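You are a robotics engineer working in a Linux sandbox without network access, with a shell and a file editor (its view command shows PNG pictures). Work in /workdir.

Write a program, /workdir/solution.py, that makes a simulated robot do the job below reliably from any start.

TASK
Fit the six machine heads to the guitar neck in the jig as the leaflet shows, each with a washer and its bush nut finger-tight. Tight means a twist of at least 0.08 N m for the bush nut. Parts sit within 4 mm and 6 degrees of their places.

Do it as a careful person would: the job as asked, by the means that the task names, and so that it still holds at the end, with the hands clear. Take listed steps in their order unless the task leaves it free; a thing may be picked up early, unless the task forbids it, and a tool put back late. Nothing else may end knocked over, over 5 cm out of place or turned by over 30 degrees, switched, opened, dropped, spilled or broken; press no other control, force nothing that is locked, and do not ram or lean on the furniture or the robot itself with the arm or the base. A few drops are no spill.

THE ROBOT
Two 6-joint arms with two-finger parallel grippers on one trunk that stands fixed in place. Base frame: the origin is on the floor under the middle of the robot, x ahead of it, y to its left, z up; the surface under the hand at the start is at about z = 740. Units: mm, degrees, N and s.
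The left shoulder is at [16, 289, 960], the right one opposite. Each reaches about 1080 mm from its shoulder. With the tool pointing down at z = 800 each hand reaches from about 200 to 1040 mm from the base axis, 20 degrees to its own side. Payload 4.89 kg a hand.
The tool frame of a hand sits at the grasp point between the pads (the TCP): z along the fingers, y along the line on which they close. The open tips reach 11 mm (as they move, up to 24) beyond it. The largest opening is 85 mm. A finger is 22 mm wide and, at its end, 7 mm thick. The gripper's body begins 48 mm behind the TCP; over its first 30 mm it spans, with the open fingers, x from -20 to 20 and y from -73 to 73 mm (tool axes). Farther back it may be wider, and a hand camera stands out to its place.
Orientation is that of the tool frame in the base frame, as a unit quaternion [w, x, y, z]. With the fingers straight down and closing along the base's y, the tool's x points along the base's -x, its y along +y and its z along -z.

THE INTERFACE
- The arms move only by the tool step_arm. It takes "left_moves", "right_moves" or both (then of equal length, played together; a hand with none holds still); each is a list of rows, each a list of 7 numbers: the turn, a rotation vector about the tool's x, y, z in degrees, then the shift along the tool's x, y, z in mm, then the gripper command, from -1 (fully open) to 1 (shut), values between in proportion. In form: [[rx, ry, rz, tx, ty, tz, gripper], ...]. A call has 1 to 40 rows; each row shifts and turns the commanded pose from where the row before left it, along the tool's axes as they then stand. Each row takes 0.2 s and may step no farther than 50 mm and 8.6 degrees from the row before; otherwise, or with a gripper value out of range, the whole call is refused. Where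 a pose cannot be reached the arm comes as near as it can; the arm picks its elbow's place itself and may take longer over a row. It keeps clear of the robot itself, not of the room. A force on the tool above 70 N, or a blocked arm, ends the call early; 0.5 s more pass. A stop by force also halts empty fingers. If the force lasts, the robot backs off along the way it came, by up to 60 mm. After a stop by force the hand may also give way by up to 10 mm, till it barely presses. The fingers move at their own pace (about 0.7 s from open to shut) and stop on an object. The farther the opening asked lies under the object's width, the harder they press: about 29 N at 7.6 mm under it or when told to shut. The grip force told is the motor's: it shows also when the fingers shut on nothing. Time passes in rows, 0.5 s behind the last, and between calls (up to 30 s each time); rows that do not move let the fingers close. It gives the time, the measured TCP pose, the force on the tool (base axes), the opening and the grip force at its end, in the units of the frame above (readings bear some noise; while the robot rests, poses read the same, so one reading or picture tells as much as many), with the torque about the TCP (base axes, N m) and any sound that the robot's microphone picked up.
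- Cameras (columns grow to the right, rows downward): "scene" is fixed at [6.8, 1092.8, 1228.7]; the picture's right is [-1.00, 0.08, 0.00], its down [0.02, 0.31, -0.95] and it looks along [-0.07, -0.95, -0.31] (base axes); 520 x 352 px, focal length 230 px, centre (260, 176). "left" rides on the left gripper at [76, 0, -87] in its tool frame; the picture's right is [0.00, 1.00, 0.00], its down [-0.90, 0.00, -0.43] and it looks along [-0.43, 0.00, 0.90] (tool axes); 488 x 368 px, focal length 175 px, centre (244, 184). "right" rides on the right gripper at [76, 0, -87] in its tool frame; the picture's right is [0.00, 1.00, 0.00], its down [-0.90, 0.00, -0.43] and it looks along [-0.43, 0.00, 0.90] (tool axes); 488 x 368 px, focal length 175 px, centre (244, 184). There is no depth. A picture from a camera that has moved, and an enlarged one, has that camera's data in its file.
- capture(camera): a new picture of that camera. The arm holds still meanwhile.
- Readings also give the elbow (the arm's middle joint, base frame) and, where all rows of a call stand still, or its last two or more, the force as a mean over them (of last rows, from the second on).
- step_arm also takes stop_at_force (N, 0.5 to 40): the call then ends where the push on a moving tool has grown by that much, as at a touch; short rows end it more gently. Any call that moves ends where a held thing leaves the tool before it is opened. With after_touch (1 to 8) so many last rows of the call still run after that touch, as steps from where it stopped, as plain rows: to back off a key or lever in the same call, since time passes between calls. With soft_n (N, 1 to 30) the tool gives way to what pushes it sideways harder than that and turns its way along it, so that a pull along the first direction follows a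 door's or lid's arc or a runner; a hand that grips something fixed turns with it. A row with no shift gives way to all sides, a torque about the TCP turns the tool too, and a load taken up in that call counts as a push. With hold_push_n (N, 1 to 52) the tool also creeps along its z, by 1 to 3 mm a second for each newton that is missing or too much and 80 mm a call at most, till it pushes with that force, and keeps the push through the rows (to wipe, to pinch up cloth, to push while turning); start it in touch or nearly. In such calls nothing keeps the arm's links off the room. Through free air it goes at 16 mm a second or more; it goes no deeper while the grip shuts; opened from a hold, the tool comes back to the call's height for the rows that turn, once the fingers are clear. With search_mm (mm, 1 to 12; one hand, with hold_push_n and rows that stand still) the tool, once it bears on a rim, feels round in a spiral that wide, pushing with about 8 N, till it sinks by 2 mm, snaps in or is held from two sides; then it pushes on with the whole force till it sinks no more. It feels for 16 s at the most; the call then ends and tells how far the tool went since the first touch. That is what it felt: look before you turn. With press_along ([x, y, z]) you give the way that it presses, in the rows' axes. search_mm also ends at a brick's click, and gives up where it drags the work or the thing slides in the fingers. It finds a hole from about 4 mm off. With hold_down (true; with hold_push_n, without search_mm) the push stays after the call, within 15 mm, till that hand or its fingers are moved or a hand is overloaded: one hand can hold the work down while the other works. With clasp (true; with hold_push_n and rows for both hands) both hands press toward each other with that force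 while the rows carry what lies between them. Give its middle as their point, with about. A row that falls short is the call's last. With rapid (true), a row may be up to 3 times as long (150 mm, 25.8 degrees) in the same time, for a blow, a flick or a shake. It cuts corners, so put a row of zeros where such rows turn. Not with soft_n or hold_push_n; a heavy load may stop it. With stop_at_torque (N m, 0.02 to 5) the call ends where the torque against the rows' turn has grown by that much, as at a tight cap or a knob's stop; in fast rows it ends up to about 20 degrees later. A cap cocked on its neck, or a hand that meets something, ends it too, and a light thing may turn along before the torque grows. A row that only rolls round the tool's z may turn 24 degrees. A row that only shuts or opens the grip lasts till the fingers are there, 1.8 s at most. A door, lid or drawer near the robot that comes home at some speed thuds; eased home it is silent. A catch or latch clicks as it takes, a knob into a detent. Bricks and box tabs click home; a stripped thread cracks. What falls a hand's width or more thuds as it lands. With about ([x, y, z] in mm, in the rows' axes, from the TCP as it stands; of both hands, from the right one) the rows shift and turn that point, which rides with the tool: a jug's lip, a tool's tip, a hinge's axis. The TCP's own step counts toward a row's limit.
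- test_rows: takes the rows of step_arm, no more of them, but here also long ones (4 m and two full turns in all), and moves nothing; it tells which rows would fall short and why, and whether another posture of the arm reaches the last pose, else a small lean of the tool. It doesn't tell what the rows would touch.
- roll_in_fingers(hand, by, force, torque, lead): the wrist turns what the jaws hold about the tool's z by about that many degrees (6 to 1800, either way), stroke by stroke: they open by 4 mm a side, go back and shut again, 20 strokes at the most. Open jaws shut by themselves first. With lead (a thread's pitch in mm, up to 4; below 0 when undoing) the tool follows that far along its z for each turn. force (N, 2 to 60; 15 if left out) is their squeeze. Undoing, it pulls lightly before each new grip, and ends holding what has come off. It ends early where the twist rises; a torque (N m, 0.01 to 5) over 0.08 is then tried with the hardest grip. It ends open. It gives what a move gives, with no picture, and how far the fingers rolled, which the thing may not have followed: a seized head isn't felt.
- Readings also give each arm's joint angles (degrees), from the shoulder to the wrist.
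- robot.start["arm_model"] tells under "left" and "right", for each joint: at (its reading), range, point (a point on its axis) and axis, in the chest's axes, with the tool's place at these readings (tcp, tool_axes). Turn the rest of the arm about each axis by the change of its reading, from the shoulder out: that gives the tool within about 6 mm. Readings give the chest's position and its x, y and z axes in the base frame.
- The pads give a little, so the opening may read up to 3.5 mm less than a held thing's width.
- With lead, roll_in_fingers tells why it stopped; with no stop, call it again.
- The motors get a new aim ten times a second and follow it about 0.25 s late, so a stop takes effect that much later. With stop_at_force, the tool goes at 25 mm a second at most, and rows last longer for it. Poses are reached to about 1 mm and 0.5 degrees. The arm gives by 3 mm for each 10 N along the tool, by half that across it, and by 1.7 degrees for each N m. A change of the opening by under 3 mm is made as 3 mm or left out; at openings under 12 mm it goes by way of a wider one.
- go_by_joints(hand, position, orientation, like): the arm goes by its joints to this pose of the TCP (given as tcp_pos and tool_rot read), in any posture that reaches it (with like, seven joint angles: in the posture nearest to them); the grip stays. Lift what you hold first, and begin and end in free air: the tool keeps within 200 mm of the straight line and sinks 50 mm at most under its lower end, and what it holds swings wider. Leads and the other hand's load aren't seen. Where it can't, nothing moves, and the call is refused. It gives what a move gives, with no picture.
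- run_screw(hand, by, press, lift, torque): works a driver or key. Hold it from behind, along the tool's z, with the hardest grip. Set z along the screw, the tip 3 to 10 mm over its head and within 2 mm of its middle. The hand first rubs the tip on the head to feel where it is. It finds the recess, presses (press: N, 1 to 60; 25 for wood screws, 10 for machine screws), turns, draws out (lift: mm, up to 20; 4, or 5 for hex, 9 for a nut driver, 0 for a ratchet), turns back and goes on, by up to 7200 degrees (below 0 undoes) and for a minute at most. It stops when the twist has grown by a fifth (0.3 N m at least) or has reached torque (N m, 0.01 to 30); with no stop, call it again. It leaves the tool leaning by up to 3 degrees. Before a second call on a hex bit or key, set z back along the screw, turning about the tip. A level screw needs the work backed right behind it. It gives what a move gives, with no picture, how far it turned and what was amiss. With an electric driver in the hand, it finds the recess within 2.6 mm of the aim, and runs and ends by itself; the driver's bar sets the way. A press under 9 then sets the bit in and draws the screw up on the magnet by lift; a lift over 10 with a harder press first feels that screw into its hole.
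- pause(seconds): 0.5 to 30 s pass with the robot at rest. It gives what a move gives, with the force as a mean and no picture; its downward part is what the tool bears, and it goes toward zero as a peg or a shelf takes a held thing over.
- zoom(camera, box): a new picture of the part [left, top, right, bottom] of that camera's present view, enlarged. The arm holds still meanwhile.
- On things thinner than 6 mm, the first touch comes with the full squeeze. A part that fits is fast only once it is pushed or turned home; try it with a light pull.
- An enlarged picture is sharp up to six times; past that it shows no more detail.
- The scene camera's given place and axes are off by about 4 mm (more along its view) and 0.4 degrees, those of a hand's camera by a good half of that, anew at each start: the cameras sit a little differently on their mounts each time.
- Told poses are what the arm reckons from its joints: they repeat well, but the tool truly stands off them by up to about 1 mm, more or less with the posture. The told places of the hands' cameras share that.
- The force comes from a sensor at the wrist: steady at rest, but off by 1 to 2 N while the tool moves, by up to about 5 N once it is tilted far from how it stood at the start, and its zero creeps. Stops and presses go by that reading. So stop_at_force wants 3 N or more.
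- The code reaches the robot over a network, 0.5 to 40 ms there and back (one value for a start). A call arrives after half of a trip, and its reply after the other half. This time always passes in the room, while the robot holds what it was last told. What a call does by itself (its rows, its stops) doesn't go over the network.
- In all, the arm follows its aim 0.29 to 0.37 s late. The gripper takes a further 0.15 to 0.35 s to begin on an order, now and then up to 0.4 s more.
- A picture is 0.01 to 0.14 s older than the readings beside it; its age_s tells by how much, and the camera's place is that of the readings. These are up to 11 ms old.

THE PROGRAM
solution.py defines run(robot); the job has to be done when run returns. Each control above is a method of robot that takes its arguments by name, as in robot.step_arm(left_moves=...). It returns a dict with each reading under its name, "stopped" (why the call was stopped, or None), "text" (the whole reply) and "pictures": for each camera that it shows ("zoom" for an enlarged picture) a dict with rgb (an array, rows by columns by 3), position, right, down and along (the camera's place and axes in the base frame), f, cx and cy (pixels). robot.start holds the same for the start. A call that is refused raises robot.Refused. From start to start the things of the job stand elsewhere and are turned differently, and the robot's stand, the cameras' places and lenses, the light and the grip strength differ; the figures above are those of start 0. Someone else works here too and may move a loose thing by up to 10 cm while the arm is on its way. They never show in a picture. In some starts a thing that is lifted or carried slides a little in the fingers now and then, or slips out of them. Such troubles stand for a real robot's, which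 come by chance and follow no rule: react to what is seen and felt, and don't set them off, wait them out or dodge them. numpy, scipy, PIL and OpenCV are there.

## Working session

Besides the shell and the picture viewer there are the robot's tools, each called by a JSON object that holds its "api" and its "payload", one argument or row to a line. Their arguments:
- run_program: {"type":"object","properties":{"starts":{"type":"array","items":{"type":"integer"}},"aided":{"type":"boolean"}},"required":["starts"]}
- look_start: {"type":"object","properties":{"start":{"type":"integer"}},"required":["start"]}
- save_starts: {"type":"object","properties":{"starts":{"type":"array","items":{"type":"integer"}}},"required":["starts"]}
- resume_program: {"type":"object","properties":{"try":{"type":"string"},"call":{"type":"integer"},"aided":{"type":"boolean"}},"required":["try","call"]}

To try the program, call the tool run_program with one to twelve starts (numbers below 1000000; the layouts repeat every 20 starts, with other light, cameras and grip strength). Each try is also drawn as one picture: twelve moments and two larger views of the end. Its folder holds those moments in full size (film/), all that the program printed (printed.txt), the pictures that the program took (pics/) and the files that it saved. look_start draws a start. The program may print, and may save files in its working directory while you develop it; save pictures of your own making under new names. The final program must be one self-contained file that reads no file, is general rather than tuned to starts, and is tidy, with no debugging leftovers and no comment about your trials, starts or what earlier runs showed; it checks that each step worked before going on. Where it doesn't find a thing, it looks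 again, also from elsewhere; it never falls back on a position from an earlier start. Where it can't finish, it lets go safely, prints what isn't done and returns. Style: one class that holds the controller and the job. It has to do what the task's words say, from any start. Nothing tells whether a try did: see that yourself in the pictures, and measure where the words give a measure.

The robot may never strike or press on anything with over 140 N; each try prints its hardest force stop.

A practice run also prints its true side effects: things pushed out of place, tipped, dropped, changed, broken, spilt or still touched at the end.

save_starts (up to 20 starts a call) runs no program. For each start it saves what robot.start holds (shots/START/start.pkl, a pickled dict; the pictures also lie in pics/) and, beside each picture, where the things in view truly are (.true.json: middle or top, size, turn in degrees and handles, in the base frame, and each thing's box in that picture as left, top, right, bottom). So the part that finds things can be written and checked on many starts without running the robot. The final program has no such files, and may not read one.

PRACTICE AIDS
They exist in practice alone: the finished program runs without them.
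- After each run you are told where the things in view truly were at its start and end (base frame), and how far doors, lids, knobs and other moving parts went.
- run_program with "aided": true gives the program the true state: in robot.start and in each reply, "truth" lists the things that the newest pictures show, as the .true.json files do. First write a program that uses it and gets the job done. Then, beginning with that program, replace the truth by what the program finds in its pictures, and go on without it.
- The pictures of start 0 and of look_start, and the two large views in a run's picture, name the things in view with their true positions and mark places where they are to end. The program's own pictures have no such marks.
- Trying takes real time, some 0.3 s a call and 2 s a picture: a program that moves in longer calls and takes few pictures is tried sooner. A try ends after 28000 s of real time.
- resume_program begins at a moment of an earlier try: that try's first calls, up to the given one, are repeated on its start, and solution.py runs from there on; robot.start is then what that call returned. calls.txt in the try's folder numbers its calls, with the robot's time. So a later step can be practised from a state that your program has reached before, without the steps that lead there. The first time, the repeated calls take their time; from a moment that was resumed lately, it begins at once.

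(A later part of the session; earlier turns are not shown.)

```bash
cd /workdir && cat src/f_ground.py && cat src/n_class.py
```

```text
# The ground that a fallen part may lie on. Levels are heights above the bench.
FRONT = -195.0              # the bench's front edge, from the jig
JIG_EDGE, JIG_END = 64.5, 88.0
NOSE = 75.0                 # the headstock's pointed end
RACK_HALF = (30.0, 125.0)   # the peg board
RACK_HEIGHT = 8.0
PEGS = np.array([[x, y, 0.0] for x in (-17.0, 17.0) for y in range(-105, 106, 42)])
SCREWS = np.array([[x, y, 0.0] for x in (-53.3, 53.3) for y in (76.5, -236.0)])     # in the jig's top


def within(pose, points):
    """The x and y of points in a part's frame."""
    return np.moveaxis((points[..., :2] - pose[:2]) @ turn(pose[3])[:2, :2], -1, 0)


def rack_in(view, middle):
    """The peg board's pose, on its top, and how well it matches."""
    def pattern(x, y):
        edge = np.maximum(np.abs(x) - RACK_HALF[0], np.abs(y) - RACK_HALF[1])
        return np.where(edge < 8, edge < 0, np.nan)

    blue = blueness(cv2.GaussianBlur(view.rgb, (0, 0), 0.6))
    flat, cells = plan(view, np.clip(blue, 0, 0.2), middle, (150, 280), 2.0)
    score, rack = best_matches(flat, cells, pattern, (100, 140), range(-30, 31, 3))[0]
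    return fit(view, blue, rectangle(RACK_HALF, (0, 0), count=24), rack, (6, 4, 2), FLAT)[0], score


def ground_map(jig, rack, rings):
    """The top of whatever stands on the bench, in cells of a millimetre; rings are washers and nuts in place."""
    cells = np.moveaxis(np.mgrid[-230:150, -350:320], 0, -1) + jig[:2].round()
    (x, y), (across, along) = within(jig, cells), within(rack, cells)
    neck = np.abs(x) < np.interp(y, (-350, -78, -58, 63, NOSE), (25, 22, 39, 39, 0))
    floor = np.select([neck & (y < -85), neck, (np.abs(x) < JIG_EDGE) & (y < JIG_END),
                       (np.abs(across) < RACK_HALF[0]) & (np.abs(along) < RACK_HALF[1]), x > FRONT],
                      [JIG_HEIGHT + FACE + BOARD, JIG_HEIGHT + FACE, JIG_HEIGHT, RACK_HEIGHT, 0.0], -BENCH)
    beside_key = np.abs(wrap(y + KEY[1] * np.sign(x), 43))
    height = floor + 9.5 * (~neck & (np.abs(y) < 64) & (np.abs(x) < 63) & (beside_key < np.where(np.abs(x) > 48, 9, 3)))
    discs = [(at, 7.5 if within(rack, at)[0] < 0 else 6.4, 9.3 if within(jig, at)[0] < -JIG_EDGE else 5.0) for at in rings]
    discs += [(placed(rack, at), 5.5 if at[0] < 0 else 2.5, 9.3) for at in PEGS]
    discs += [(at, 3.2, 13.2) for at in placed(jig, GRID)] + [(at, 3.5, 1.5) for at in placed(jig, SCREWS)]
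    for at, radius, rise in discs:
        height = np.where(np.linalg.norm(cells - at[:2], axis=-1) < radius, floor + rise, height)
    return SimpleNamespace(cells=cells, floor=floor, height=height, bench=jig[2] - JIG_HEIGHT, jig=jig, rack=rack)


def lookup(ground, layer, points):
    index = np.clip(np.round(points[..., :2] - ground.cells[0, 0]).astype(int), 0, np.array(layer.shape) - 1)
    return layer[index[..., 0], index[..., 1]]


def by_fixture(ground, point):
    """True if point lies at a peg, post, key or screw, or inside the neck."""
    floor, height = (lookup(ground, layer, point[:2] + circle(3.5)[:, :2]) for layer in (ground.floor, ground.height))
    rise = point[2] - ground.bench
    return bool(np.any((height > floor) & (np.abs(height - rise) < 10) | (floor > rise + 10)))


def level_under(ground, part):
    """The level that a part rests on."""
    near = lookup(ground, ground.floor, part[:2] + circle(3.0)[:, :2])
    return max(near[near < part[2] - ground.bench + 2.5], default=near.min())


def under_fingers(ground, places, yaw, opening=0.0, margin=0.8):
    """The level at which the fingertips come to rest when they are lowered at these places."""
    levels = []
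    for wide, thick, above in FINGER:
        half = np.array([wide, opening / 2 + thick]) + margin
        points = half * np.stack(np.meshgrid(*[np.linspace(-1, 1, 11)] * 2), -1).reshape(-1, 2)
        levels.append(lookup(ground, ground.height, places[..., None, :2] + points @ turn(yaw)[:2, :2].T).max(-1) - above)
    return np.max(levels, axis=0)


def way(yaw):
    return turn(yaw)[:, 0]


def holds(ground, level, reach):
    """The offsets and yaws at which the shut fingertips can bear on a small part."""
    square = (ground.rack if level == RACK_HEIGHT else ground.jig)[3]
    return [(turn(yaw) @ [x, y, 0], yaw) for yaw in (square, square + 90)
            for x in np.linspace(-reach, reach, 13) for y in (0, -3, 3, -6, 6)]


def open_bench(ground, x, margin):
    """A place on the bench, margin beyond the ends of the jig and of the peg board."""
    return placed(ground.jig, (x, max(within(ground.jig, ground.rack)[1], 0) + RACK_HALF[1] + margin, -JIG_HEIGHT))


def way_off_board(across, along):
    """The direction on the peg board in which a washer has the freest run past the pegs."""
    def room(yaw):
        ahead, aside = within(np.r_[across, along, 0, yaw], PEGS)
        return np.min(np.abs(aside[ahead > 0]) / np.where(PEGS[ahead > 0, 0] < 0, 13.0, 11.5), initial=1.05)

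    return max((90, 180, 0), key=room)


def landings(ground, level):
    """The places on lower ground where a washer that is slid off a level can come to lie flat."""
    return ground.cells[(ndimage.distance_transform_edt(ground.height >= 0) > 14)
                        & (ndimage.distance_transform_edt(ground.height < level) > 9.5)]


def next_slide(ground, level, start, goals):
    """A straight slide that takes a part toward the nearest goal: its shift, and the fingers' offset and yaw."""
    lowest = min(level, lookup(ground, ground.height, goals).min())
    room, inside, on, off = (ndimage.distance_transform_edt(cells) for cells in (
        ground.height <= level, ground.height >= max(0, lowest), ground.height >= level, ground.height < level))
    toll = 2 + (np.maximum(0, 12.5 - room) ** 2 + np.maximum(0, 14 - inside) ** 2) / 3
    toll = np.where((room > 0) & (inside > 2), toll, 1e4)[::2, ::2]
    togo = np.full(toll.shape, 1e4)
    togo[tuple(((goals[:, :2] - ground.cells[0, 0]) // 2).astype(int).T)] = 0
    for _ in range(400):
        beside = np.minimum(cv2.erode(togo, np.uint8([[0, 1, 0], [1, 1, 1], [0, 1, 0]])) + toll,
                            cv2.erode(togo, np.ones((3, 3), np.uint8)) + 1.4 * toll)
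        togo = np.minimum(togo, beside)
    togo = np.where((on > 3) | (off > 8), np.kron(togo, np.ones((2, 2))), 1e4)
    lengths, options = np.arange(64 if level == 0 else 30), []
    for yaw in ground.jig[3] + np.arange(0, 360, 15):
        path = start + np.outer(lengths, way(yaw))
        free = lookup(ground, room, path) > min(8.0, lookup(ground, room, start) - 0.5)
        free &= lookup(ground, inside, path) > min(10.0, lookup(ground, inside, start) - 0.5)
        path = path[np.logical_and.accumulate(free)]
        for offset, finger_yaw in holds(ground, level, 15) if len(path) > 4 else []:
            good = np.all([under_fingers(ground, path + offset, finger_yaw, 0, margin) == level for margin in (1.3, -3)], axis=0)
            costs = np.where(np.logical_and.accumulate(good), lookup(ground, togo, path) + 0.2 * lengths[:len(path)], np.inf)
            end = 4 + costs[4:].argmin()
            by = path[end] - start
            options.append((costs[end] + 4 * np.linalg.norm(offset + 0.07 * by), by, offset, finger_yaw))
    return best_stroke([option for option in options if option[0] < 1e4])


def best_stroke(options):
    if not options:
        raise RuntimeError("a fallen part lies where the fingers cannot get at it")
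    return min(options, key=lambda option: option[0])[1:]


def free_grasp(ground, level, part):
    """A place and yaw at which the open fingertips get round a part and well below its middle, or None."""
    middle = part[2] - ground.bench
    for margin, depth in ((3.0, 7), (1.8, 7), (1.8, 3), (0.6, 3)):
        low = max(middle - depth, level + 1)
        for offset in (0, 3, -3, 6, -6, 8, -8):
            yaws = [yaw for yaw in range(0, 180, 10) if under_fingers(ground, part + offset * way(yaw), yaw, 18.0, margin) < low]
            if yaws:
                yaw = min(yaws, key=lambda yaw: sum(abs(wrap(yaw - other, 180)) for other in yaws))
                return part + offset * way(yaw) + [0, 0, low - middle], yaw
    return None


def way_out(ground, level, part, height):
    """A stroke that rakes a part of that height toward open ground: its shift, and the fingers' offset and yaw."""
    room = ndimage.distance_transform_edt(ground.height <= level)
    paths = [part + np.outer(np.arange(15), way(ground.jig[3] + yaw)) for yaw in range(0, 360, 15)]
    return best_stroke([(np.linalg.norm(offset) / 4 - lookup(ground, room, path).mean(), path[-1] - part, offset, yaw)
                        for path in paths for offset, yaw in holds(ground, level, 9)
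                        if under_fingers(ground, path + offset, yaw).max() < level + height])


def lying(yaw, lean=75):
    """The axes of a hand that lies nearly level, with its wrist toward yaw and its camera on the robot's side."""
    return turn(yaw, lean) @ turn(-90 * np.sign(yaw)) @ DOWN


# The ways that such a hand's wrist points at the headstock's end and at the bench's edge: the forearm then stays high.
AT_NOSE, AT_FRONT = 75.0, -105.0


class Mishap(Exception):
    """A step went wrong, but it may be tried again."""


class MachineHeadFitter:
    """One hand works at a time, whichever reaches better, while the other waits to its side."""

    def __init__(self, robot):
        self.robot = robot
        self.reply = robot.start
        self.left, self.right = (
            SimpleNamespace(name=name, side=side, axis=np.array([60.0, 420.0 * side]), opening=OPENING,
                            f=robot.start["pictures"][name]["f"],
                            size=np.array(robot.start["pictures"][name]["rgb"].shape[1::-1], float),
                            mount=np.zeros(6), balance=np.ones(3), jig=None)
            for name, side in (("left", 1), ("right", -1)))
        self.arm = self.right
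        self.empty = list(range(6))     # the nests that still lack a head
        self.loose_heads = []
        self.stock = []                 # the washers or nuts that were last seen on the pegs
        self.astray = None              # where a part that is on its way, or has fallen, was last known to be
        self.misses = []                # where a fallen part was seen, but the fingers closed on nothing

    # Moving. Places are those of the fingertips; yaw 0 has the camera on the robot's side.

    def reading(self, name):
        return np.array(self.reply[f"{self.arm.name}_{name}"])

    def tool(self):
        axes = Rotation.from_quat(np.roll(self.reading("tool_rot"), -1)).as_matrix()
        return self.reading("tcp_pos") + TIP * axes[:, 2], axes

    def yaw(self):
        axes = self.tool()[1]
        return float(np.degrees(np.arctan2(-axes[0, 1], axes[1, 1])))

    def in_hand(self, point):
        tip, axes = self.tool()
        return axes.T @ (point[:3] - tip)

    def in_base(self, point):
        tip, axes = self.tool()
        return tip + axes @ point

    @staticmethod
    def distance(arm, point):
        return np.linalg.norm(point[:2] - arm.axis)

    def heading(self, tip):
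        """The yaw at which the wrist is in the middle of its range."""
        x, y = tip[:2] - self.arm.axis
        return np.degrees(np.arctan2(y, x) + self.arm.side * np.arcsin(min(1.0, 127 / np.hypot(x, y))))

    def step(self, rows, **options):
        """Plays rows of [turn, shift] with the present opening. False if a stop that was asked for ended them."""
        grip = 1 - 2 * self.arm.opening / OPENING
        for i in range(0, len(rows), 40):
            moves = [[*map(float, row), grip] for row in rows[i:i + 40]]
            self.reply = self.robot.step_arm(**{self.arm.name + "_moves": moves}, **options)
            stopped = self.reply["stopped"]
            if stopped and (not options or "left the tool" in stopped):
                raise Mishap(stopped)
            if stopped:
                return False
        return True

    def rows_through(self, poses):
        """Rows that pass through poses (tip, axes). The robot rounds each to 0.1, so the rest is carried on."""
        tip, axes = self.tool()
        tcp, rows = tip - TIP * axes[:, 2], []
        for next_tip, next_axes in poses:
            row = np.r_[Rotation.from_matrix(axes.T @ next_axes).as_rotvec(degrees=True),
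                        axes.T @ (next_tip - TIP * next_axes[:, 2] - tcp)].round(1)
            tcp, axes = tcp + axes @ row[3:], axes @ Rotation.from_rotvec(row[:3], degrees=True).as_matrix()
            rows.append(row)
        return rows

    def move(self, *stations, pace=40.0, rest=2, **options):
        """Goes through stations (tip, yaw) with the fingers straight down."""
        tip = self.tool()[0]
        yaw = self.heading(tip) + wrap(self.yaw() - self.heading(tip))
        poses = []
        for goal, goal_yaw in stations:
            goal = np.asarray(goal, float)
            goal_yaw = self.heading(goal) + wrap(goal_yaw - self.heading(goal))
            count = int(np.ceil(max(np.linalg.norm(goal - tip) / pace, abs(goal_yaw - yaw) / (pace / 5), 1e-3)))
            shares = (np.r_[np.arange(count) + 0.5, count] / count) if count > 1 else [1.0]
            poses += [(tip + share * (goal - tip), turn(yaw + share * (goal_yaw - yaw)) @ DOWN) for share in shares]
            tip, yaw = goal, goal_yaw
        return self.step(self.rows_through(poses) + [STILL] * rest, **options)

    def travel(self, tip, yaw, over=None, **options):
        """Goes up to the height over, across, and down to tip."""
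        if self.tool()[1][2, 2] > -0.995:
            self.straighten()
        here, over = self.tool()[0], over or self.clear
        stations = [(np.r_[here[:2], over], self.yaw())] if here[2] < over - 2 else []
        if tip[2] < over - 2:
            stations.append((np.r_[tip[:2], over], yaw))
        return self.move(*stations, (tip, yaw), **options)

    def shift(self, by, swing=0.0, pace=20.0, rest=0, **options):
        """A straight move, given in the base frame, and a turn about the upright."""
        tip, axes = self.tool()
        count = max(1, int(np.ceil(max(np.linalg.norm(by) / pace, abs(swing) / 6))))
        shares = np.arange(1, count + 1) / count
        poses = [(tip + np.multiply(by, share), turn(swing * share) @ axes) for share in shares]
        return self.step(self.rows_through(poses) + [STILL] * rest, **options)

    def poise(self, point, goal, axes, pace=15.0, **options):
        """Turns the hand to any axes, while a point that rides with it goes straight to goal."""
        start, first = self.in_base(point), self.tool()[1]
        swing = Rotation.from_matrix(axes @ first.T).as_rotvec(degrees=True)
        count = int(max(np.linalg.norm(goal - start) / pace, np.linalg.norm(swing) / 6)) + 1
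        poses = []
        for share in np.arange(1, count + 1) / count:
            between = Rotation.from_rotvec(share * swing, degrees=True).as_matrix() @ first
            poses.append((start + share * (goal - start) - between @ point, between))
< truncated lines 291-1047 >
...ht expected")
        self.step([STILL], hold_push_n=force)
        self.shift(by, pace=5, hold_push_n=force)
        self.shift([0, 0, 8], pace=4)

    def widen_gap(self, ground, stray, least):
        """Draws the peg board back if it stands less than least from the jig, level with a fallen part. True if it did."""
        along = within(ground.rack, stray)[1]
        gap = -JIG_EDGE - within(self.jig, placed(ground.rack, (RACK_HALF[0], along, 0)))[0]
        if gap >= least:
            return False
        lanes = [placed(ground.rack, (0, y, 0)) for y in range(-84, 85, 42)]
        spot = min((lane for lane in lanes if np.linalg.norm(lane - stray) > 21), key=lambda lane: np.linalg.norm(lane - stray))
        self.drag(spot, (gap - least - 8) * way(self.jig[3]), np.zeros(3), ground.rack[3] + 90, 10)
        return True

    def tip_board(self, ground, washer):
        """Lifts the peg board and tilts it, so that a washer slides off between the pegs onto the open bench."""
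        rack, (across, along) = ground.rack, within(ground.rack, washer)
        downhill = way_off_board(across, along)
        middle = placed(rack, (0, 0 if abs(along) > 30 else along - np.copysign(30, along), -RACK_HEIGHT))
        if self.widen_gap(ground, middle + 40 * way(rack[3]), 22):
            return
        if not self.lower(middle, rack[3] + 90, 70.0, 12) or self.tool()[0][2] > middle[2] - 5:
            raise Mishap("the fingers did not get down beside the peg board")
        self.shift([0, 0, 3])
        if abs(self.grip(0.0) - 2 * RACK_HALF[0]) > 4:
            raise Mishap("the peg board was not gripped")
        brink = placed(rack, (0, RACK_HALF[1], -RACK_HEIGHT) if downhill == 90 else
                       (RACK_HALF[0] * way(downhill)[0], along, -RACK_HEIGHT))
        spot = open_bench(ground, -142 - 22 * way(downhill)[0], 35)
        point, axes = self.in_hand(brink), self.tool()[1]

        def tilted(lean):
            return turn(self.jig[3] + downhill, lean) @ turn(-rack[3] - downhill) @ axes

        NOTE("tipping", downhill, across, along, self.reading("gripper_width"))
        self.poise(point, brink + [0, 0, 28], axes, pace=6)
        self.poise(point, spot + [0, 0, 28], tilted(0))
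        self.astray = spot
        for lean in (24, 28, 31, 34, 38, 45):
            self.poise(point, spot + [0, 0, 7], tilted(lean), pace=6)
        self.poise(point, spot + [0, 0, 28], tilted(0))
        self.poise(point, brink + [0, 0, 28], axes)
        self.poise(point, brink + [0, 0, 4], axes, pace=6)
        self.press(8, 4)
        self.grip(70.0)

    def see_flat(self, guess, reach):
        """From straight above: the middle of a flat washer's top, or None."""
        view = self.look_down(guess, self.clear, 40 + 3 * reach)
        washer, met = best_place(view, WASHER.outline, guess, (reach, reach, 0), 0.4)
        NOTE("flat", washer[:3] - self.jig[:3], washer[:3] - guess, met)
        if met < 0.55:
            return None
        self.astray = washer[:3]
        return washer[:3]

    def slide(self, level, washer, by, offset, yaw):
        """Draws a flat washer along. The middle of its top, or None if it is no longer seen on that level."""
        NOTE("slide", by, offset, yaw)
        self.drag(washer, by, offset, yaw, 10 if level else 18)
        return self.see_flat(washer + 0.85 * by, 4 + 0.2 * np.linalg.norm(by))

    def slide_out(self, ground, level, washer, edge, yaw):
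        """Draws a washer along its level until it juts 5 mm over an edge that faces yaw. The middle of its top."""
        for _ in range(20):
            beyond, aside = within(np.r_[edge, yaw], washer)
            short = 5 - WASHER.radii[1] - beyond
            if short > 20 or abs(aside) > (4 if level else 10):
                washer = self.slide(level, washer, *next_slide(ground, level, washer, (edge - 16 * way(yaw))[None]))
            elif short > 0.7:
                by = (short - 2 if short > 6 else short + 0.5) * way(yaw) - (aside if level else 0) * way(yaw + 90)
                washer = self.slide(level, washer, by, np.zeros(3), yaw)
            else:
                return washer
            if washer is None:
                break
        raise Mishap("the washer could not be slid to an edge")

    def slide_off(self, ground, level, washer):
        """Draws a washer over the edge of its level."""
        for _ in range(5):
            washer = self.slide(level, washer, *next_slide(ground, level, washer, landings(ground, level)))
            if washer is None or lookup(ground, ground.floor, washer) < level:
                return

    def feel_edge(self, place, yaw):
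        """Where the shut fingers meet an edge that faces yaw near place."""
        self.arm.opening = 0.0
        self.travel(place + 19 * way(yaw) - [0, 0, 4], wrap(yaw, 180))
        if self.shift(-16 * way(yaw), pace=0.7, stop_at_force=3):
            raise Mishap("the edge was not felt")
        self.step([STILL] * 2)
        edge = place + (within(np.r_[place, yaw], self.tool()[0])[0] - 11) * way(yaw)
        self.shift(4 * way(yaw))
        return edge

    def front_spot(self, ground, near):
        """The nearest free place along the bench's front edge that the lying hand reaches."""
        self.travel(np.r_[near[:2], self.clear], 0)
        for y in sorted(range(50, 251, 25), key=lambda y: abs(y - near[1])):
            spot = placed(self.jig, (FRONT, y - self.jig[1], -JIG_HEIGHT))
            if under_fingers(ground, spot + [16, 0, 0], 0, margin=8) > 0:
                continue
            rows = self.rows_through([(spot + [-30, 0, 60], DOWN)] + [
                (spot + [-30, aside, rise], lying(AT_FRONT)) for aside, rise in ((0, 60), (15, 0), (-15, 0))])
            reply = self.robot.test_rows(**{self.arm.name + "_moves": [[*map(float, row), 0.7] for row in rows]})
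            if "short" not in reply["text"]:
                return spot
        raise RuntimeError("the bench's edge is out of reach")

    def take_by_faces(self, ground, level, washer):
        """Slides a washer part way over the headstock's end or the bench's edge and takes it there. Its place in the hand."""
        if level:
            spot, yaw, wrist, point = placed(self.jig, (0, NOSE, FACE)), self.jig[3] + 90, AT_NOSE, np.array([0, 0, 3.8])
        else:
            spot, yaw, wrist, point = self.front_spot(ground, washer), self.jig[3] + 180, AT_FRONT, np.array([-15.0, 0, -2.5])
        edge = self.feel_edge(spot, yaw)
        NOTE("edge", edge - self.jig[:3])
        washer = self.slide_out(ground, level, washer, edge, yaw)
        goal, axes = washer - 0.8 * way(wrist) + [0, 0, 1.3], lying(wrist)
        self.arm.opening = 13.0
        self.travel(goal + 25 * way(yaw) + [0, 0, 60], 0, rest=0)
        self.poise(point, goal + 12 * way(yaw) + [0, 0, 50], axes)
        self.poise(point, goal + 12 * way(yaw), axes)
        self.align(point, goal + 12 * way(yaw))
        if self.poise(point, goal, axes, pace=2, stop_at_force=4):
            self.align(point, goal)
        NOTE("faces", self.in_base(point) - goal, self.reading("ft_force"))
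        point = self.in_hand(goal) * [1, 0, 1]
        self.grip(0.0)
        self.astray = washer
        NOTE("pinched", self.reading("gripper_width"), self.reading("gripper_force"), self.reading("ft_force"))
        self.shift([0, 0, 8], pace=2)
        NOTE("lifted", self.reading("gripper_width"), self.reading("gripper_force"))
        if not self.holding():
            raise Mishap("the washer was not gripped")
        return point

    def hook(self, point, top):
        """Hangs a washer that is held by its faces over a post at the headstock's end, and presses it flat."""
        axes = lying(AT_NOSE, 65)
        self.shift([0, 0, top[2] + 40 - self.in_base(point)[2]], pace=CARRY)
        if self.tool()[1][1, 2] > 0:
            self.straighten()
        self.poise(point, top + [0, 0, 40], axes)
        self.poise(point, top + [0, 0, 4], axes, pace=8)
        for offset in [np.zeros(3), *(1.6 * way(yaw) for yaw in (90, 270, 0, 180, 45, 135, 225, 315)), np.zeros(3)]:
            self.shift([0, 0, top[2] + 4 - self.in_base(point)[2]])
            self.align(point, top + offset + [0, 0, 4])
            self.press(8.5, 5, pace=1)
            NOTE("hook", self.in_base(point) - top, self.reading("ft_force"))
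            if self.in_base(point)[2] < top[2] - 2.7:
                break
        self.astray = top
        self.grip(6.0)
        away = self.tool()[0] - self.in_base(point) - 5 * axes[:, 2]
        self.shift(away * [1, 1, 0] * 10 / np.linalg.norm(away) + [0, 0, 1], pace=3)
        self.straighten()
        self.press_flat(top)

    def press_flat(self, top):
        """Pushes down a washer that may hang aslant on a post."""
        self.arm.opening = 9.5
        self.travel(top + [0, 0, 3], 0)
        self.align(np.zeros(3), top + [0, 0, 3])
        self.press(18, 6)

    def shift_stray(self, place, yaw, spot, swing=0.0):
        """Grips a part however it lies, and sets it down at spot, turned by swing."""
        if self.lower(place, yaw, 18.0, 0):
            self.shift([0, 0, 1])
        NOTE("stray reached", self.tool()[0] - place)
        if self.grip(0.0) < 0.5:
            self.misses.append(self.astray)
            raise Mishap("the fingers closed on nothing")
        NOTE("stray gripped", self.reading("gripper_width"))
        self.shift([0, 0, 12], pace=4)
        self.travel(spot + [0, 0, 14], self.yaw() + swing, pace=CARRY, rest=0)
        self.press(18, 3)
        self.grip(self.reading("gripper_width") + 6)
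        self.astray = spot

    def roll_over(self, nut):
        """Takes a nut by its head with a corner of the leaning pads, and sets it down turned by most of a right angle."""
        corner = np.array([-11.0, 0, 0])
        spot = nut[:3] + [0.5, 0, 0]
        self.arm.opening = 20.0
        self.travel(spot + [0, 0, 40], 0, rest=0)
        self.poise(corner, spot + [0, 0, 25], turn(0, 62) @ DOWN)
        self.poise(corner, spot + [0, 0, 4], turn(0, 62) @ DOWN)
        self.align(corner, spot + [0, 0, 4])
        self.press(7, 3, pace=0.7)
        self.shift([0, 0, 1])
        width = self.grip(0.0)
        NOTE("roll", self.in_base(corner) - spot, width)
        self.poise(corner, spot + [0, 0, 25], turn(0, 62) @ DOWN)
        self.poise(corner, spot + [0, 0, 14], turn(0, -15) @ DOWN)
        self.press(16, 3)
        NOTE("rolled", self.in_base(corner) - spot, self.reading("gripper_width"))
        self.grip(width + 6)
        self.straighten()

    def take_nut(self, spot):
        """Stands up a nut that lies on the open bench, and takes it. Where its top is in the hand."""
        for _ in range(10):
            self.arm.opening = OPENING
            view = self.look_down(spot, spot[2] + 30, 110, ahead=40)
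            flat = from_above(view, spot + [0, 0, 5], (35, 35), 0.4)
            likeness = nut_likeness(flat.rgb, 0.4)
            if likeness.max() < 0.4:
                raise Mishap("the nut was lost from sight")
            guess = spot + np.r_[np.array(np.unravel_index(likeness.argmax(), likeness.shape)) * 0.4 - 35, 0]
            fits = {rest: best_place(view, outline, guess, (4, 4, 0), 0.4, yaws) for rest, (outline, yaws) in RESTS.items()}
            rest = max(fits, key=lambda rest: fits[rest][1])
            nut = fits[rest][0]
            NOTE("rest", rest, nut - self.jig, [round(fit[1], 2) for fit in fits.values()])
            self.astray = nut[:3]
            if rest == "upright":
                return self.pick_ring(NUT, nut[:3] + [0, 0, NUT.height])
            swing = -wrap(nut[3], 360 if rest == "on its side" else 60)
            if abs(swing) < 12 and np.linalg.norm(nut[:3] - spot) < 25:
                self.roll_over(nut)
            else:
                self.shift_stray(nut[:3] + [0, 0, 1], nut[3], spot, swing)
        raise Mishap("the nut does not stand up")

    def recover(self, kind, bare):
        """Looks for a fallen part and takes it up. Where it is in the hand, or None if it was not taken."""
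        everywhere = placed(self.jig, [(x, y, 0) for y in (0, -180, 180) for x in (-125, -15, 80)])
        for _ in range(7):
            last = everywhere[0] if self.astray is None else self.astray
            found = self.find_stray(kind, [last, *sorted(everywhere, key=lambda spot: np.linalg.norm(spot - last))], bare)
            if found is None and not self.stock:
                raise RuntimeError(f"no loose {kind.name} was found")
            if found is None:
                self.astray = None
                return None
            ground, stray = found
            level = level_under(ground, stray)
            NOTE("STRAY", kind.name, stray - self.jig[:3], level)
            across, along = within(ground.rack, stray)
            between = across > RACK_HALF[0] - 2 and abs(along) < RACK_HALF[1] + 10 and within(self.jig, stray)[0] < 12 - JIG_EDGE
            if between and self.widen_gap(ground, stray, 30):
                continue
            for index in bare:
                if np.linalg.norm((stray - self.post(index))[:2]) < 3:
                    return self.press_flat(self.post(index))
            top = np.r_[stray[:2], self.bench + level + WASHER.height]
            top = self.see_flat(top, 3) if kind is WASHER and stray[2] < top[2] + 2 else None
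            grasp = free_grasp(ground, level, stray)
            if top is not None and level in (0, JIG_HEIGHT + FACE):
                return self.take_by_faces(ground, level, top)
            if kind is WASHER and level == RACK_HEIGHT and (top is not None or grasp is None):
                self.tip_board(ground, stray)
            elif top is not None:
                self.slide_off(ground, level, top)
            elif grasp is None:
                self.drag(stray, *way_out(ground, level, stray, max(kind.height, 4)), 4, slack=9)
            else:
                spot = open_bench(ground, -115, 45)
                self.shift_stray(*grasp, spot + (grasp[0] - stray) * [1, 1, 0])
                if kind is NUT:
                    return self.take_nut(spot)
                self.shift(14 * self.tool()[1][:, 1], pace=3)
        raise Mishap(f"the fallen {kind.name} could not be taken up")

    # The whole job.

    def work(self):
        steps = [("finding the jig", self.set_up), ("the machine heads", self.fit_heads), ("the neck", self.fit_neck),
                 ("the washers", self.fit_washers), ("the bush nuts", self.fit_nuts)]
        try:
            while steps:
                steps[0][1]()
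                NOTE_STATE(self, steps[0][1].__name__)
                steps.pop(0)
            print("All six machine heads are fitted and their bush nuts are tight.")
        except (RuntimeError, Mishap, self.robot.Refused) as trouble:
            print(f"Stopped: {trouble}. Not done: {', '.join(name for name, _ in steps)}.")
            self.let_go()
        self.park()
```

```bash
cd /workdir && sed -n 118,480p src/n_class.py
```

```text
        for share in np.arange(1, count + 1) / count:
            between = Rotation.from_rotvec(share * swing, degrees=True).as_matrix() @ first
            poses.append((start + share * (goal - start) - between @ point, between))
        return self.step(self.rows_through(poses) + [STILL], **options)

    def straighten(self):
        """Lifts the fingers clear and points them down."""
        self.shift([0, 0, max(0.0, BENCH + 85 - self.tool()[0][2])])
        tip, axes = self.tool()
        if axes[2, 2] > -0.995:
            self.poise(np.zeros(3), tip, Rotation.align_vectors([[0, 0, -1]], [axes[:, 2]])[0].as_matrix() @ axes)

    def align(self, point, goal, within=0.6, tries=3):
        """Nudges the hand, which moves by whole millimetres, until a point that rides with it is at goal."""
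        for _ in range(tries):
            miss = goal - self.in_base(point)
            if np.abs(miss[:2]).max() < within and abs(miss[2]) < max(within, 0.7):
                return
            self.shift(miss.round())

    def trim(self, point, goal):
        """Takes up what is left under a millimetre by leaning the hand in steps of half a degree."""
        for _ in range(2):
            miss = self.in_hand(goal) - point
            lean = np.clip(np.round(2 * np.degrees([-miss[1], miss[0]]) / (TIP + point[2])) / 2, -2, 2)
            if np.abs(miss[:2]).max() < 0.2:
                return
            self.step([[*lean, 0, 0, 0, 0]])

    def press(self, depth, force, pace=1.5):
        """Goes down until the push has grown by force. True if it did so within depth."""
        return not self.shift([0, 0, -depth], pace=pace, stop_at_force=force)

    def grip(self, opening):
        self.arm.opening = opening
        self.step([STILL])
        return self.reading("gripper_width")

    def holding(self):
        return self.reading("gripper_width") > self.arm.opening + 0.6

    def let_go(self):
        """Sets down whatever the hand holds, and lifts the hand clear."""
        with suppress(Mishap):
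            self.step([STILL])
            if self.holding() and self.tool()[1][2, 2] < -0.9:
                self.press(max(1.0, self.tool()[0][2] - BENCH), 4, pace=3)
        if self.holding():
            self.grip(min(OPENING, self.reading("gripper_width") + 10))
        self.straighten()

    def attempt(self, action, *arguments):
        """The action's result, or None, with the hand empty and clear, after a mishap."""
        try:
            return action(*arguments)
        except Mishap as mishap:
            NOTE("MISHAP", action.__name__, mishap, self.tool()[0] - self.jig[:3], self.reading("gripper_width"))
            self.stock = []
            if self.astray is not None and "left the tool" in str(mishap):
                self.astray = self.tool()[0]
            self.let_go()
            return None

    def park(self):
        self.travel(np.array([430.0, 520.0 * self.arm.side, 990.0]), 0, BENCH + 120, rest=0)

    def use(self, arm):
        if arm is not self.arm:
            self.park()
            self.arm = arm

    # Seeing.

    def view_of(self, picture):
        u, _, vt = np.linalg.svd(np.column_stack([picture[name] for name in ("right", "down", "along")]))
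        axes = u @ vt
        view = SimpleNamespace(rgb=(picture["rgb"] * self.arm.balance).astype(np.float32), f=picture["f"],
                               centre=np.array([picture["cx"], picture["cy"]]) - 0.5, told_axes=axes,
                               told_place=self.reading("tcp_pos") + axes @ CAMERA_AXES.T @ CAMERA_PLACE)
        return remounted(view, self.arm.mount)

    def look(self, point=None, span=None):
        """A picture from the hand's camera, enlarged to about span mm round point if that is given."""
        arm = self.arm
        if point is None:
            return self.view_of(self.robot.capture(camera=arm.name)["pictures"][arm.name])
        q = (self.in_hand(point) + [0, 0, TIP] - CAMERA_PLACE) @ CAMERA_AXES - arm.mount[:3]
        half = arm.size / 2 * np.clip(span * arm.f / q[2] / arm.size[0], 1 / 6, 1)
        middle = np.clip(arm.f * q[:2] / q[2] + arm.size / 2, half, arm.size - half)
        box = [int(round(a)) for a in (*(middle - half), *(middle + half))]
        return self.view_of(self.robot.zoom(camera=arm.name, box=box)["pictures"]["zoom"])

    def hover(self, point, height, yaw, ahead):
        """Brings the camera over point, or so far behind it, with the fingertips at height."""
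        tip = np.r_[point[:2], height] + turn(yaw) @ [CAMERA_PLACE[0] - ahead, 0, 0]
        limit = REACH - max(0.0, height - 850) / 4
        tip[:2] = self.arm.axis + (tip[:2] - self.arm.axis) * min(1.0, limit / self.distance(self.arm, tip))
        self.travel(tip, yaw, rest=3)

    def look_down(self, point, height, span, yaw=0.0, ahead=0.0):
        self.hover(point, height, yaw, ahead)
        return self.look(point, span)

    # Step 1 of the leaflet: the jig. Each hand finds it in its own reckoning.

    @property
    def jig(self):
        return self.arm.jig

    @property
    def bench(self):
        return self.jig[2] - JIG_HEIGHT

    @property
    def clear(self):
        """A height at which empty fingertips pass over everything in the work area."""
        return self.jig[2] + 52

    def find_jig(self):
        """Finds the nests from high up and takes the bench's grey as the camera's neutral."""
        for spot in ((640, 40), (560, 200), (620, -200)):
            self.move(((*spot, 1010), 0))
            view = self.look()
            blue, cells = plan(view, blueness(view.rgb), (spot[0] - 20, spot[1], BENCH + JIG_HEIGHT), (220, 350), 2.0)
            score, jig = best_matches(blue, cells, nests_pattern, (65, 80), range(-20, 21, 5))[0]
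            NOTE("jig", score, jig)
            if score > 0.48:
                bench = plan(view, view.rgb, placed(jig, (-115, -250, -JIG_HEIGHT)), (45, 200), 3.0)[0]
                grey = np.nanmedian(bench.reshape(-1, 3), axis=0)
                self.arm.balance = grey.mean() / grey
                self.arm.jig = fit(view, blueness(view.rgb), NESTS, jig, (4, 3, 2), FLAT)[0]
                return
        raise RuntimeError("the jig was not found")

    def trace_nests(self, view):
        blue = blueness(cv2.GaussianBlur(view.rgb, (0, 0), 0.6))
        flat, cells = plan(view, blue, self.jig[:3] + [0, 0, 2], (75, 90), 1.0)
        guess = best_matches(flat, cells, nests_pattern, (60, 75), [self.jig[3]])[0][1]
        pose, met = fit(view, blue, NESTS, guess, (4, 4, 3, 2, 1), (0, 0, 0, 0, 3, 3))
        return trace(view, blue, NESTS, pose, 0.8), met

    def calibrate(self):
        """Feels the jig's height, then gets the camera's mount and the jig's pose from several sides."""
        heading = self.heading(self.jig)
        self.arm.opening = 14.0
        self.travel(placed(self.jig, (0, -130, 10)), heading - 90 * self.arm.side)
        if not self.press(20, 4):
            raise RuntimeError("the jig's top was not felt")
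        self.jig[2] = self.tool()[0][2]
        self.arm.opening = OPENING
        shots = []
        for swing, ahead, aside, height in ((-90, 40, 35, 52), (-90, 10, -45, 62), (0, 30, 0, 52),
                                            (90, 40, -45, 52), (90, 10, 35, 62)):
            yaw = heading + swing * self.arm.side
            spot = self.jig[:3] + turn(heading) @ [aside, 0, 0]
            self.hover(spot, self.jig[2] + height, yaw, ahead)
            view = self.look(self.jig, 185)
            edges, met = self.trace_nests(view)
            if met > 0.6:
                shots.append((view, edges))
        if len(shots) < 4:
            raise RuntimeError("the nests were not seen well enough")

        def residual(x):
            return np.concatenate([gaps(remounted(view, x[:6]), edges, x[6:]) for view, edges in shots])

        x = solve(residual, np.r_[np.zeros(6), self.jig], [0.2] * 3 + [3] * 3 + list(FLAT), (30, 10, 3, 1, 0.5, 0.4))
        NOTE("mount", x, np.median(np.abs(residual(x))))
        if np.median(np.abs(residual(x))) > 0.4:
            raise RuntimeError("the views of the nests disagree")
        self.arm.mount, self.arm.jig = x[:6], x[6:]

    def set_up(self):
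        for arm in (self.left, self.right):
            self.use(arm)
            self.find_jig()
            self.calibrate()

    # Step 2: the machine heads.

    def nest(self, index):
        """A head's pose in its nest: the key points outward."""
        return np.r_[placed(self.jig, GRID[index]), self.jig[3] + (180 if GRID[index, 0] > 0 else 0), 0, 0]

    def post(self, index):
        return placed(self.jig, GRID[index] + [0, 0, HEAD_HEIGHT])

    def on_jig(self, point):
        x, y = within(self.jig, point)
        return abs(x) < JIG_EDGE and y < JIG_END

    def standing(self, view, middle, half, count):
        """The heads round middle that are upright on the bench or on the jig, but for those that have been seated."""
        seated = placed(self.jig, np.delete(GRID, self.empty, axis=0))
        return [head for level in (self.bench, self.jig[2]) for head in heads_in(view, np.r_[middle[:2], level], half, count)
                if self.on_jig(head) == (level > self.bench) and np.all(np.linalg.norm((seated - head[:3])[:, :2], axis=1) > 15)]

    def survey_heads(self):
        """Looks along the bench until a loose head is seen for each empty nest."""
        self.use(self.right)
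        self.arm.opening = OPENING
        for x, y in ((-130, -260), (-130, -520), (-90, 120), (40, -260)):
            spot = placed(self.jig, (x, y, -JIG_HEIGHT))
            view = self.look_down(spot, spot[2] + 150, 520)
            for head in self.standing(view, spot, (190, 270), 24):
                if all(np.linalg.norm(head[:2] - other[:2]) > 20 for other in self.loose_heads):
                    self.loose_heads.append(head)
            if len(self.loose_heads) >= len(self.empty):
                return

    def grasp_twist(self, *poses):
        """The least turn of a head in the hand that keeps the wrist in range at these poses."""
        return min(range(-45, 46, 3), key=lambda twist: abs(twist) + 100 * sum(
            max(0, abs(wrap(pose[3] - twist - self.heading(pose))) - WRIST) for pose in poses))

    def pick_head(self, head, nest):
        """Takes a head by its post, key toward the camera. Its pose as gripped, or None."""
        self.arm.opening = 24.0
        for _ in range(3):
            yaw = head[3] - self.grasp_twist(head, nest)
            self.travel(np.r_[head[:2], self.clear], yaw)
            view = self.look(placed(head, KEY / 2 + [0, 0, 6]), 110)
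            seen = self.standing(view, placed(head, KEY), (35, 35), 2)
            if not seen:
                return None
            nearest = min(seen, key=lambda pose: np.linalg.norm(pose[:2] - head[:2]))
            before, head = head, fit_key(view, nearest, (1.0, 0.8), FLAT)[0]
            if np.linalg.norm(head[:2] - before[:2]) < 6 and abs(wrap(head[3] - before[3])) < 10:
                break
        else:
            return None
        self.astray = head[:3].copy()
        NOTE("upright", post_top(view, head[:3] + [0, 0, HEAD_HEIGHT], 1.6)[1])
        if post_top(view, head[:3] + [0, 0, HEAD_HEIGHT], 1.6)[1] < 0.37:
            raise Mishap("the head does not stand level")
        self.move((head[:3] + [0, 0, HEAD_HEIGHT + 6], yaw), (head[:3] + [0, 0, 18], yaw), pace=12, rest=0)
        self.align(np.zeros(3), head[:3] + [0, 0, 18], within=0.9)
        if not 2.0 < self.grip(0.0) < 7.5:
            raise Mishap("the head's post was not gripped")
        tip, axes = self.tool()
        head[:3] -= axes[:, 1] * (axes[:, 1] @ (head[:3] - tip))
        return head

    def seat_head(self, head, nest):
        """Carries the gripped head to its nest and sets it in. True if it then stands there."""
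        foot, twist = self.in_hand(head), wrap(head[3] - self.yaw())
        self.travel(nest[:3] + [0, 0, foot[2] + 7], nest[3] - twist, self.jig[2] + HEAD_HEIGHT + 8 + foot[2], pace=2 * CARRY)
        self.astray = nest[:3]
        guess = np.r_[self.in_base(foot), self.yaw() + twist, 0, 0]
        view = self.look(placed(guess, KEY / 2 + [0, 0, 6]), 75)
        head = fit_key(view, guess, (3, 1.5, 0.8), FLAT)[0]
        NOTE("in hand", head - guess)
        foot = self.in_hand(head) * [1, 0, 1]
        key = placed(head, KEY) - self.in_base(foot)
        twist = wrap(np.degrees(np.arctan2(key[1], key[0]) - np.arctan2(KEY[1], KEY[0])) - self.yaw())
        aim = placed(nest, (-0.4, 0, 4))
        self.move((aim - self.in_base(foot) + self.tool()[0], nest[3] - twist), rest=0)
        self.align(foot, aim)
        self.step([STILL] * 4, hold_push_n=5)
        if self.in_base(foot)[2] > nest[2] + 0.7:
            self.step([[0, 0, 0, x, y, 0] for x, y in ((1, 0), (0, 1), (0, -1), (0, -1), (0, 1), (-1, 0))], hold_push_n=5)
        self.grip(20.0)
        self.shift([0, 0, self.clear - self.tool()[0][2]], rest=2)
        view = self.look(placed(nest, KEY / 2 + [0, 0, 6]), 90)
        seen, met = fit_key(view, nest, (3, 1.5, 0.8), FLAT)
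        top = (post_top(view, nest[:3] + [0, 0, HEAD_HEIGHT], 6)[0] - nest[:3]) @ turn(nest[3])
        foot = (seen[:3] - nest[:3]) @ turn(nest[3])
        NOTE("check", foot, wrap(seen[3] - nest[3]), met, top)
        return met > 0.7 and all(-2.0 < at[0] < 0.8 and abs(at[1]) < 1.1 for at in (top, foot))

    def place_head(self):
        """Takes the next loose head to an empty nest. That nest, or None if the head does not stand in it."""
        far = [i for i in self.empty if self.distance(self.right, self.nest(i)) > REACH]
        if far or any(self.distance(self.right, head) > REACH for head in self.loose_heads):
            self.use(self.left)
            self.loose_heads.sort(key=lambda pose: (not self.on_jig(pose), self.distance(self.left, pose)))
        else:
            self.use(self.right)
        head = self.loose_heads.pop(0)
        index = min(far or self.empty, key=lambda i: (np.linalg.norm(self.nest(i)[:2] - head[:2]) > 20,
                                                      abs(wrap(self.nest(i)[3] - head[3]))))
        head = self.pick_head(head, self.nest(index))
        return index if head is not None and self.seat_head(head, self.nest(index)) else None

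    def empty_nests(self):
        """From above the jig: the nests in which no head stands."""
        view = self.look_down(self.jig[:3], self.clear + 15, 215)
        fits = [(self.nest(index), *fit_key(view, self.nest(index), (3, 1.5, 0.8), FLAT)) for index in range(6)]
        NOTE("nests", [(round(float(met), 2), round(float(np.linalg.norm(placed(seen, KEY) - placed(nest, KEY))), 1)) for nest, seen, met in fits])
        return [index for index, (nest, seen, met) in enumerate(fits)
                if met < 0.5 or np.linalg.norm(placed(seen, KEY) - placed(nest, KEY)) > 2.8]

    def fit_heads(self):
        for _ in range(30):
            if not self.loose_heads and self.astray is None:
                self.survey_heads()
            if not self.loose_heads or self.astray is not None:
                self.attempt(self.recover_head)
                continue
            index = self.attempt(self.place_head)
            if index is not None:
                self.empty.remove(index)
                self.astray = None
            if not self.empty:
                self.empty = self.empty_nests()
            if not self.empty:
                return
        raise RuntimeError(f"{len(self.empty)} machine heads are not in their nests")

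    # A head that has slipped from the fingers, or has not gone into its nest.

    def find_key(self, spots):
        """The middle of a key that belongs to no head whose place is known, or None."""
        known = [placed(head, KEY) for head in (*self.loose_heads, *(self.nest(i) for i in range(6) if i not in self.empty))]
        self.arm.opening = OPENING
        for spot in spots:
            seen = self.sight(key_likeness, np.r_[spot[:2], self.bench + 27], 30, (85, 110))
            NOTE("keys", [(round(float(score), 2), (key - self.jig[:3]).round(1)) for score, key in seen][:9])
            for score, key in seen:
                ground = self.jig[2] if self.on_jig(key) else self.bench
                if score > 0.62 and key[2] > ground + 2.5 and all(np.linalg.norm(key - other) > 7 for other in known):
                    return key
        return None

    def move_by_key(self, key, spot):
        """Feels for a way down round a key, lifts its head by it however that lies, and sets it down at spot."""
        self.arm.opening = 25.0
        for yaw in (0, 90, 45, -45):
            self.travel(np.r_[key[:2], max(self.clear, key[2] + 16)], yaw, max(self.clear, key[2] + 16), rest=0)
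            if not self.press(self.tool()[0][2] - key[2] + 3.5, 4, pace=4) or self.tool()[0][2] < key[2] - 2:
                break
        NOTE("key reached", yaw, self.tool()[0] - key)
        if self.grip(0.0) < 2:
            raise Mishap("the key was not gripped")
        NOTE("key gripped", self.reading("gripper_width"))
        self.shift([0, 0, 16], pace=4)
        self.travel(np.r_[spot[:2], key[2] + 24], yaw, key[2] + 58, pace=CARRY, rest=0)
        self.astray = spot
        self.press(key[2] + 24 - spot[2], 3, pace=3)
        self.grip(self.reading("gripper_width") + 14)

    def stand_up(self, spot):
        """Stands up a head that lies on the jig's bare top, by rolling the hand with its post. Its pose."""
        self.use(self.right)
        for _ in range(4):
            self.arm.opening = OPENING
            view = self.look_down(spot, self.clear + 25, 190)
            for head in self.standing(view, spot, (52, 58), 3):
                return head
            post, met = best_place(view, LYING, spot, (48, 48, 0), 0.9, range(0, 360, 5))
            NOTE("lying", post - self.jig, met)
            if met < 0.65:
                break
            swing = wrap(post[3] - self.heading(post))
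            self.arm.opening = 20.0
            self.travel(np.r_[post[:2], self.clear], self.heading(post) + np.clip(swing, -WRIST, WRIST), rest=0)
            self.press(self.clear - post[2] - 2.5, 4, pace=4)
            if not 2.0 < self.grip(0.0) < 11:
                raise Mishap("the head's post was not gripped")
            NOTE("post gripped", self.tool()[0] - post[:3], self.reading("gripper_width"))
            self.travel(spot + [0, 0, 45], -90, spot[2] + 45, pace=2 * CARRY, rest=0)
            self.poise(np.zeros(3), spot + [0, 0, 45], turn(-90, 68) @ DOWN)
            self.press(35, 3, pace=3)
```

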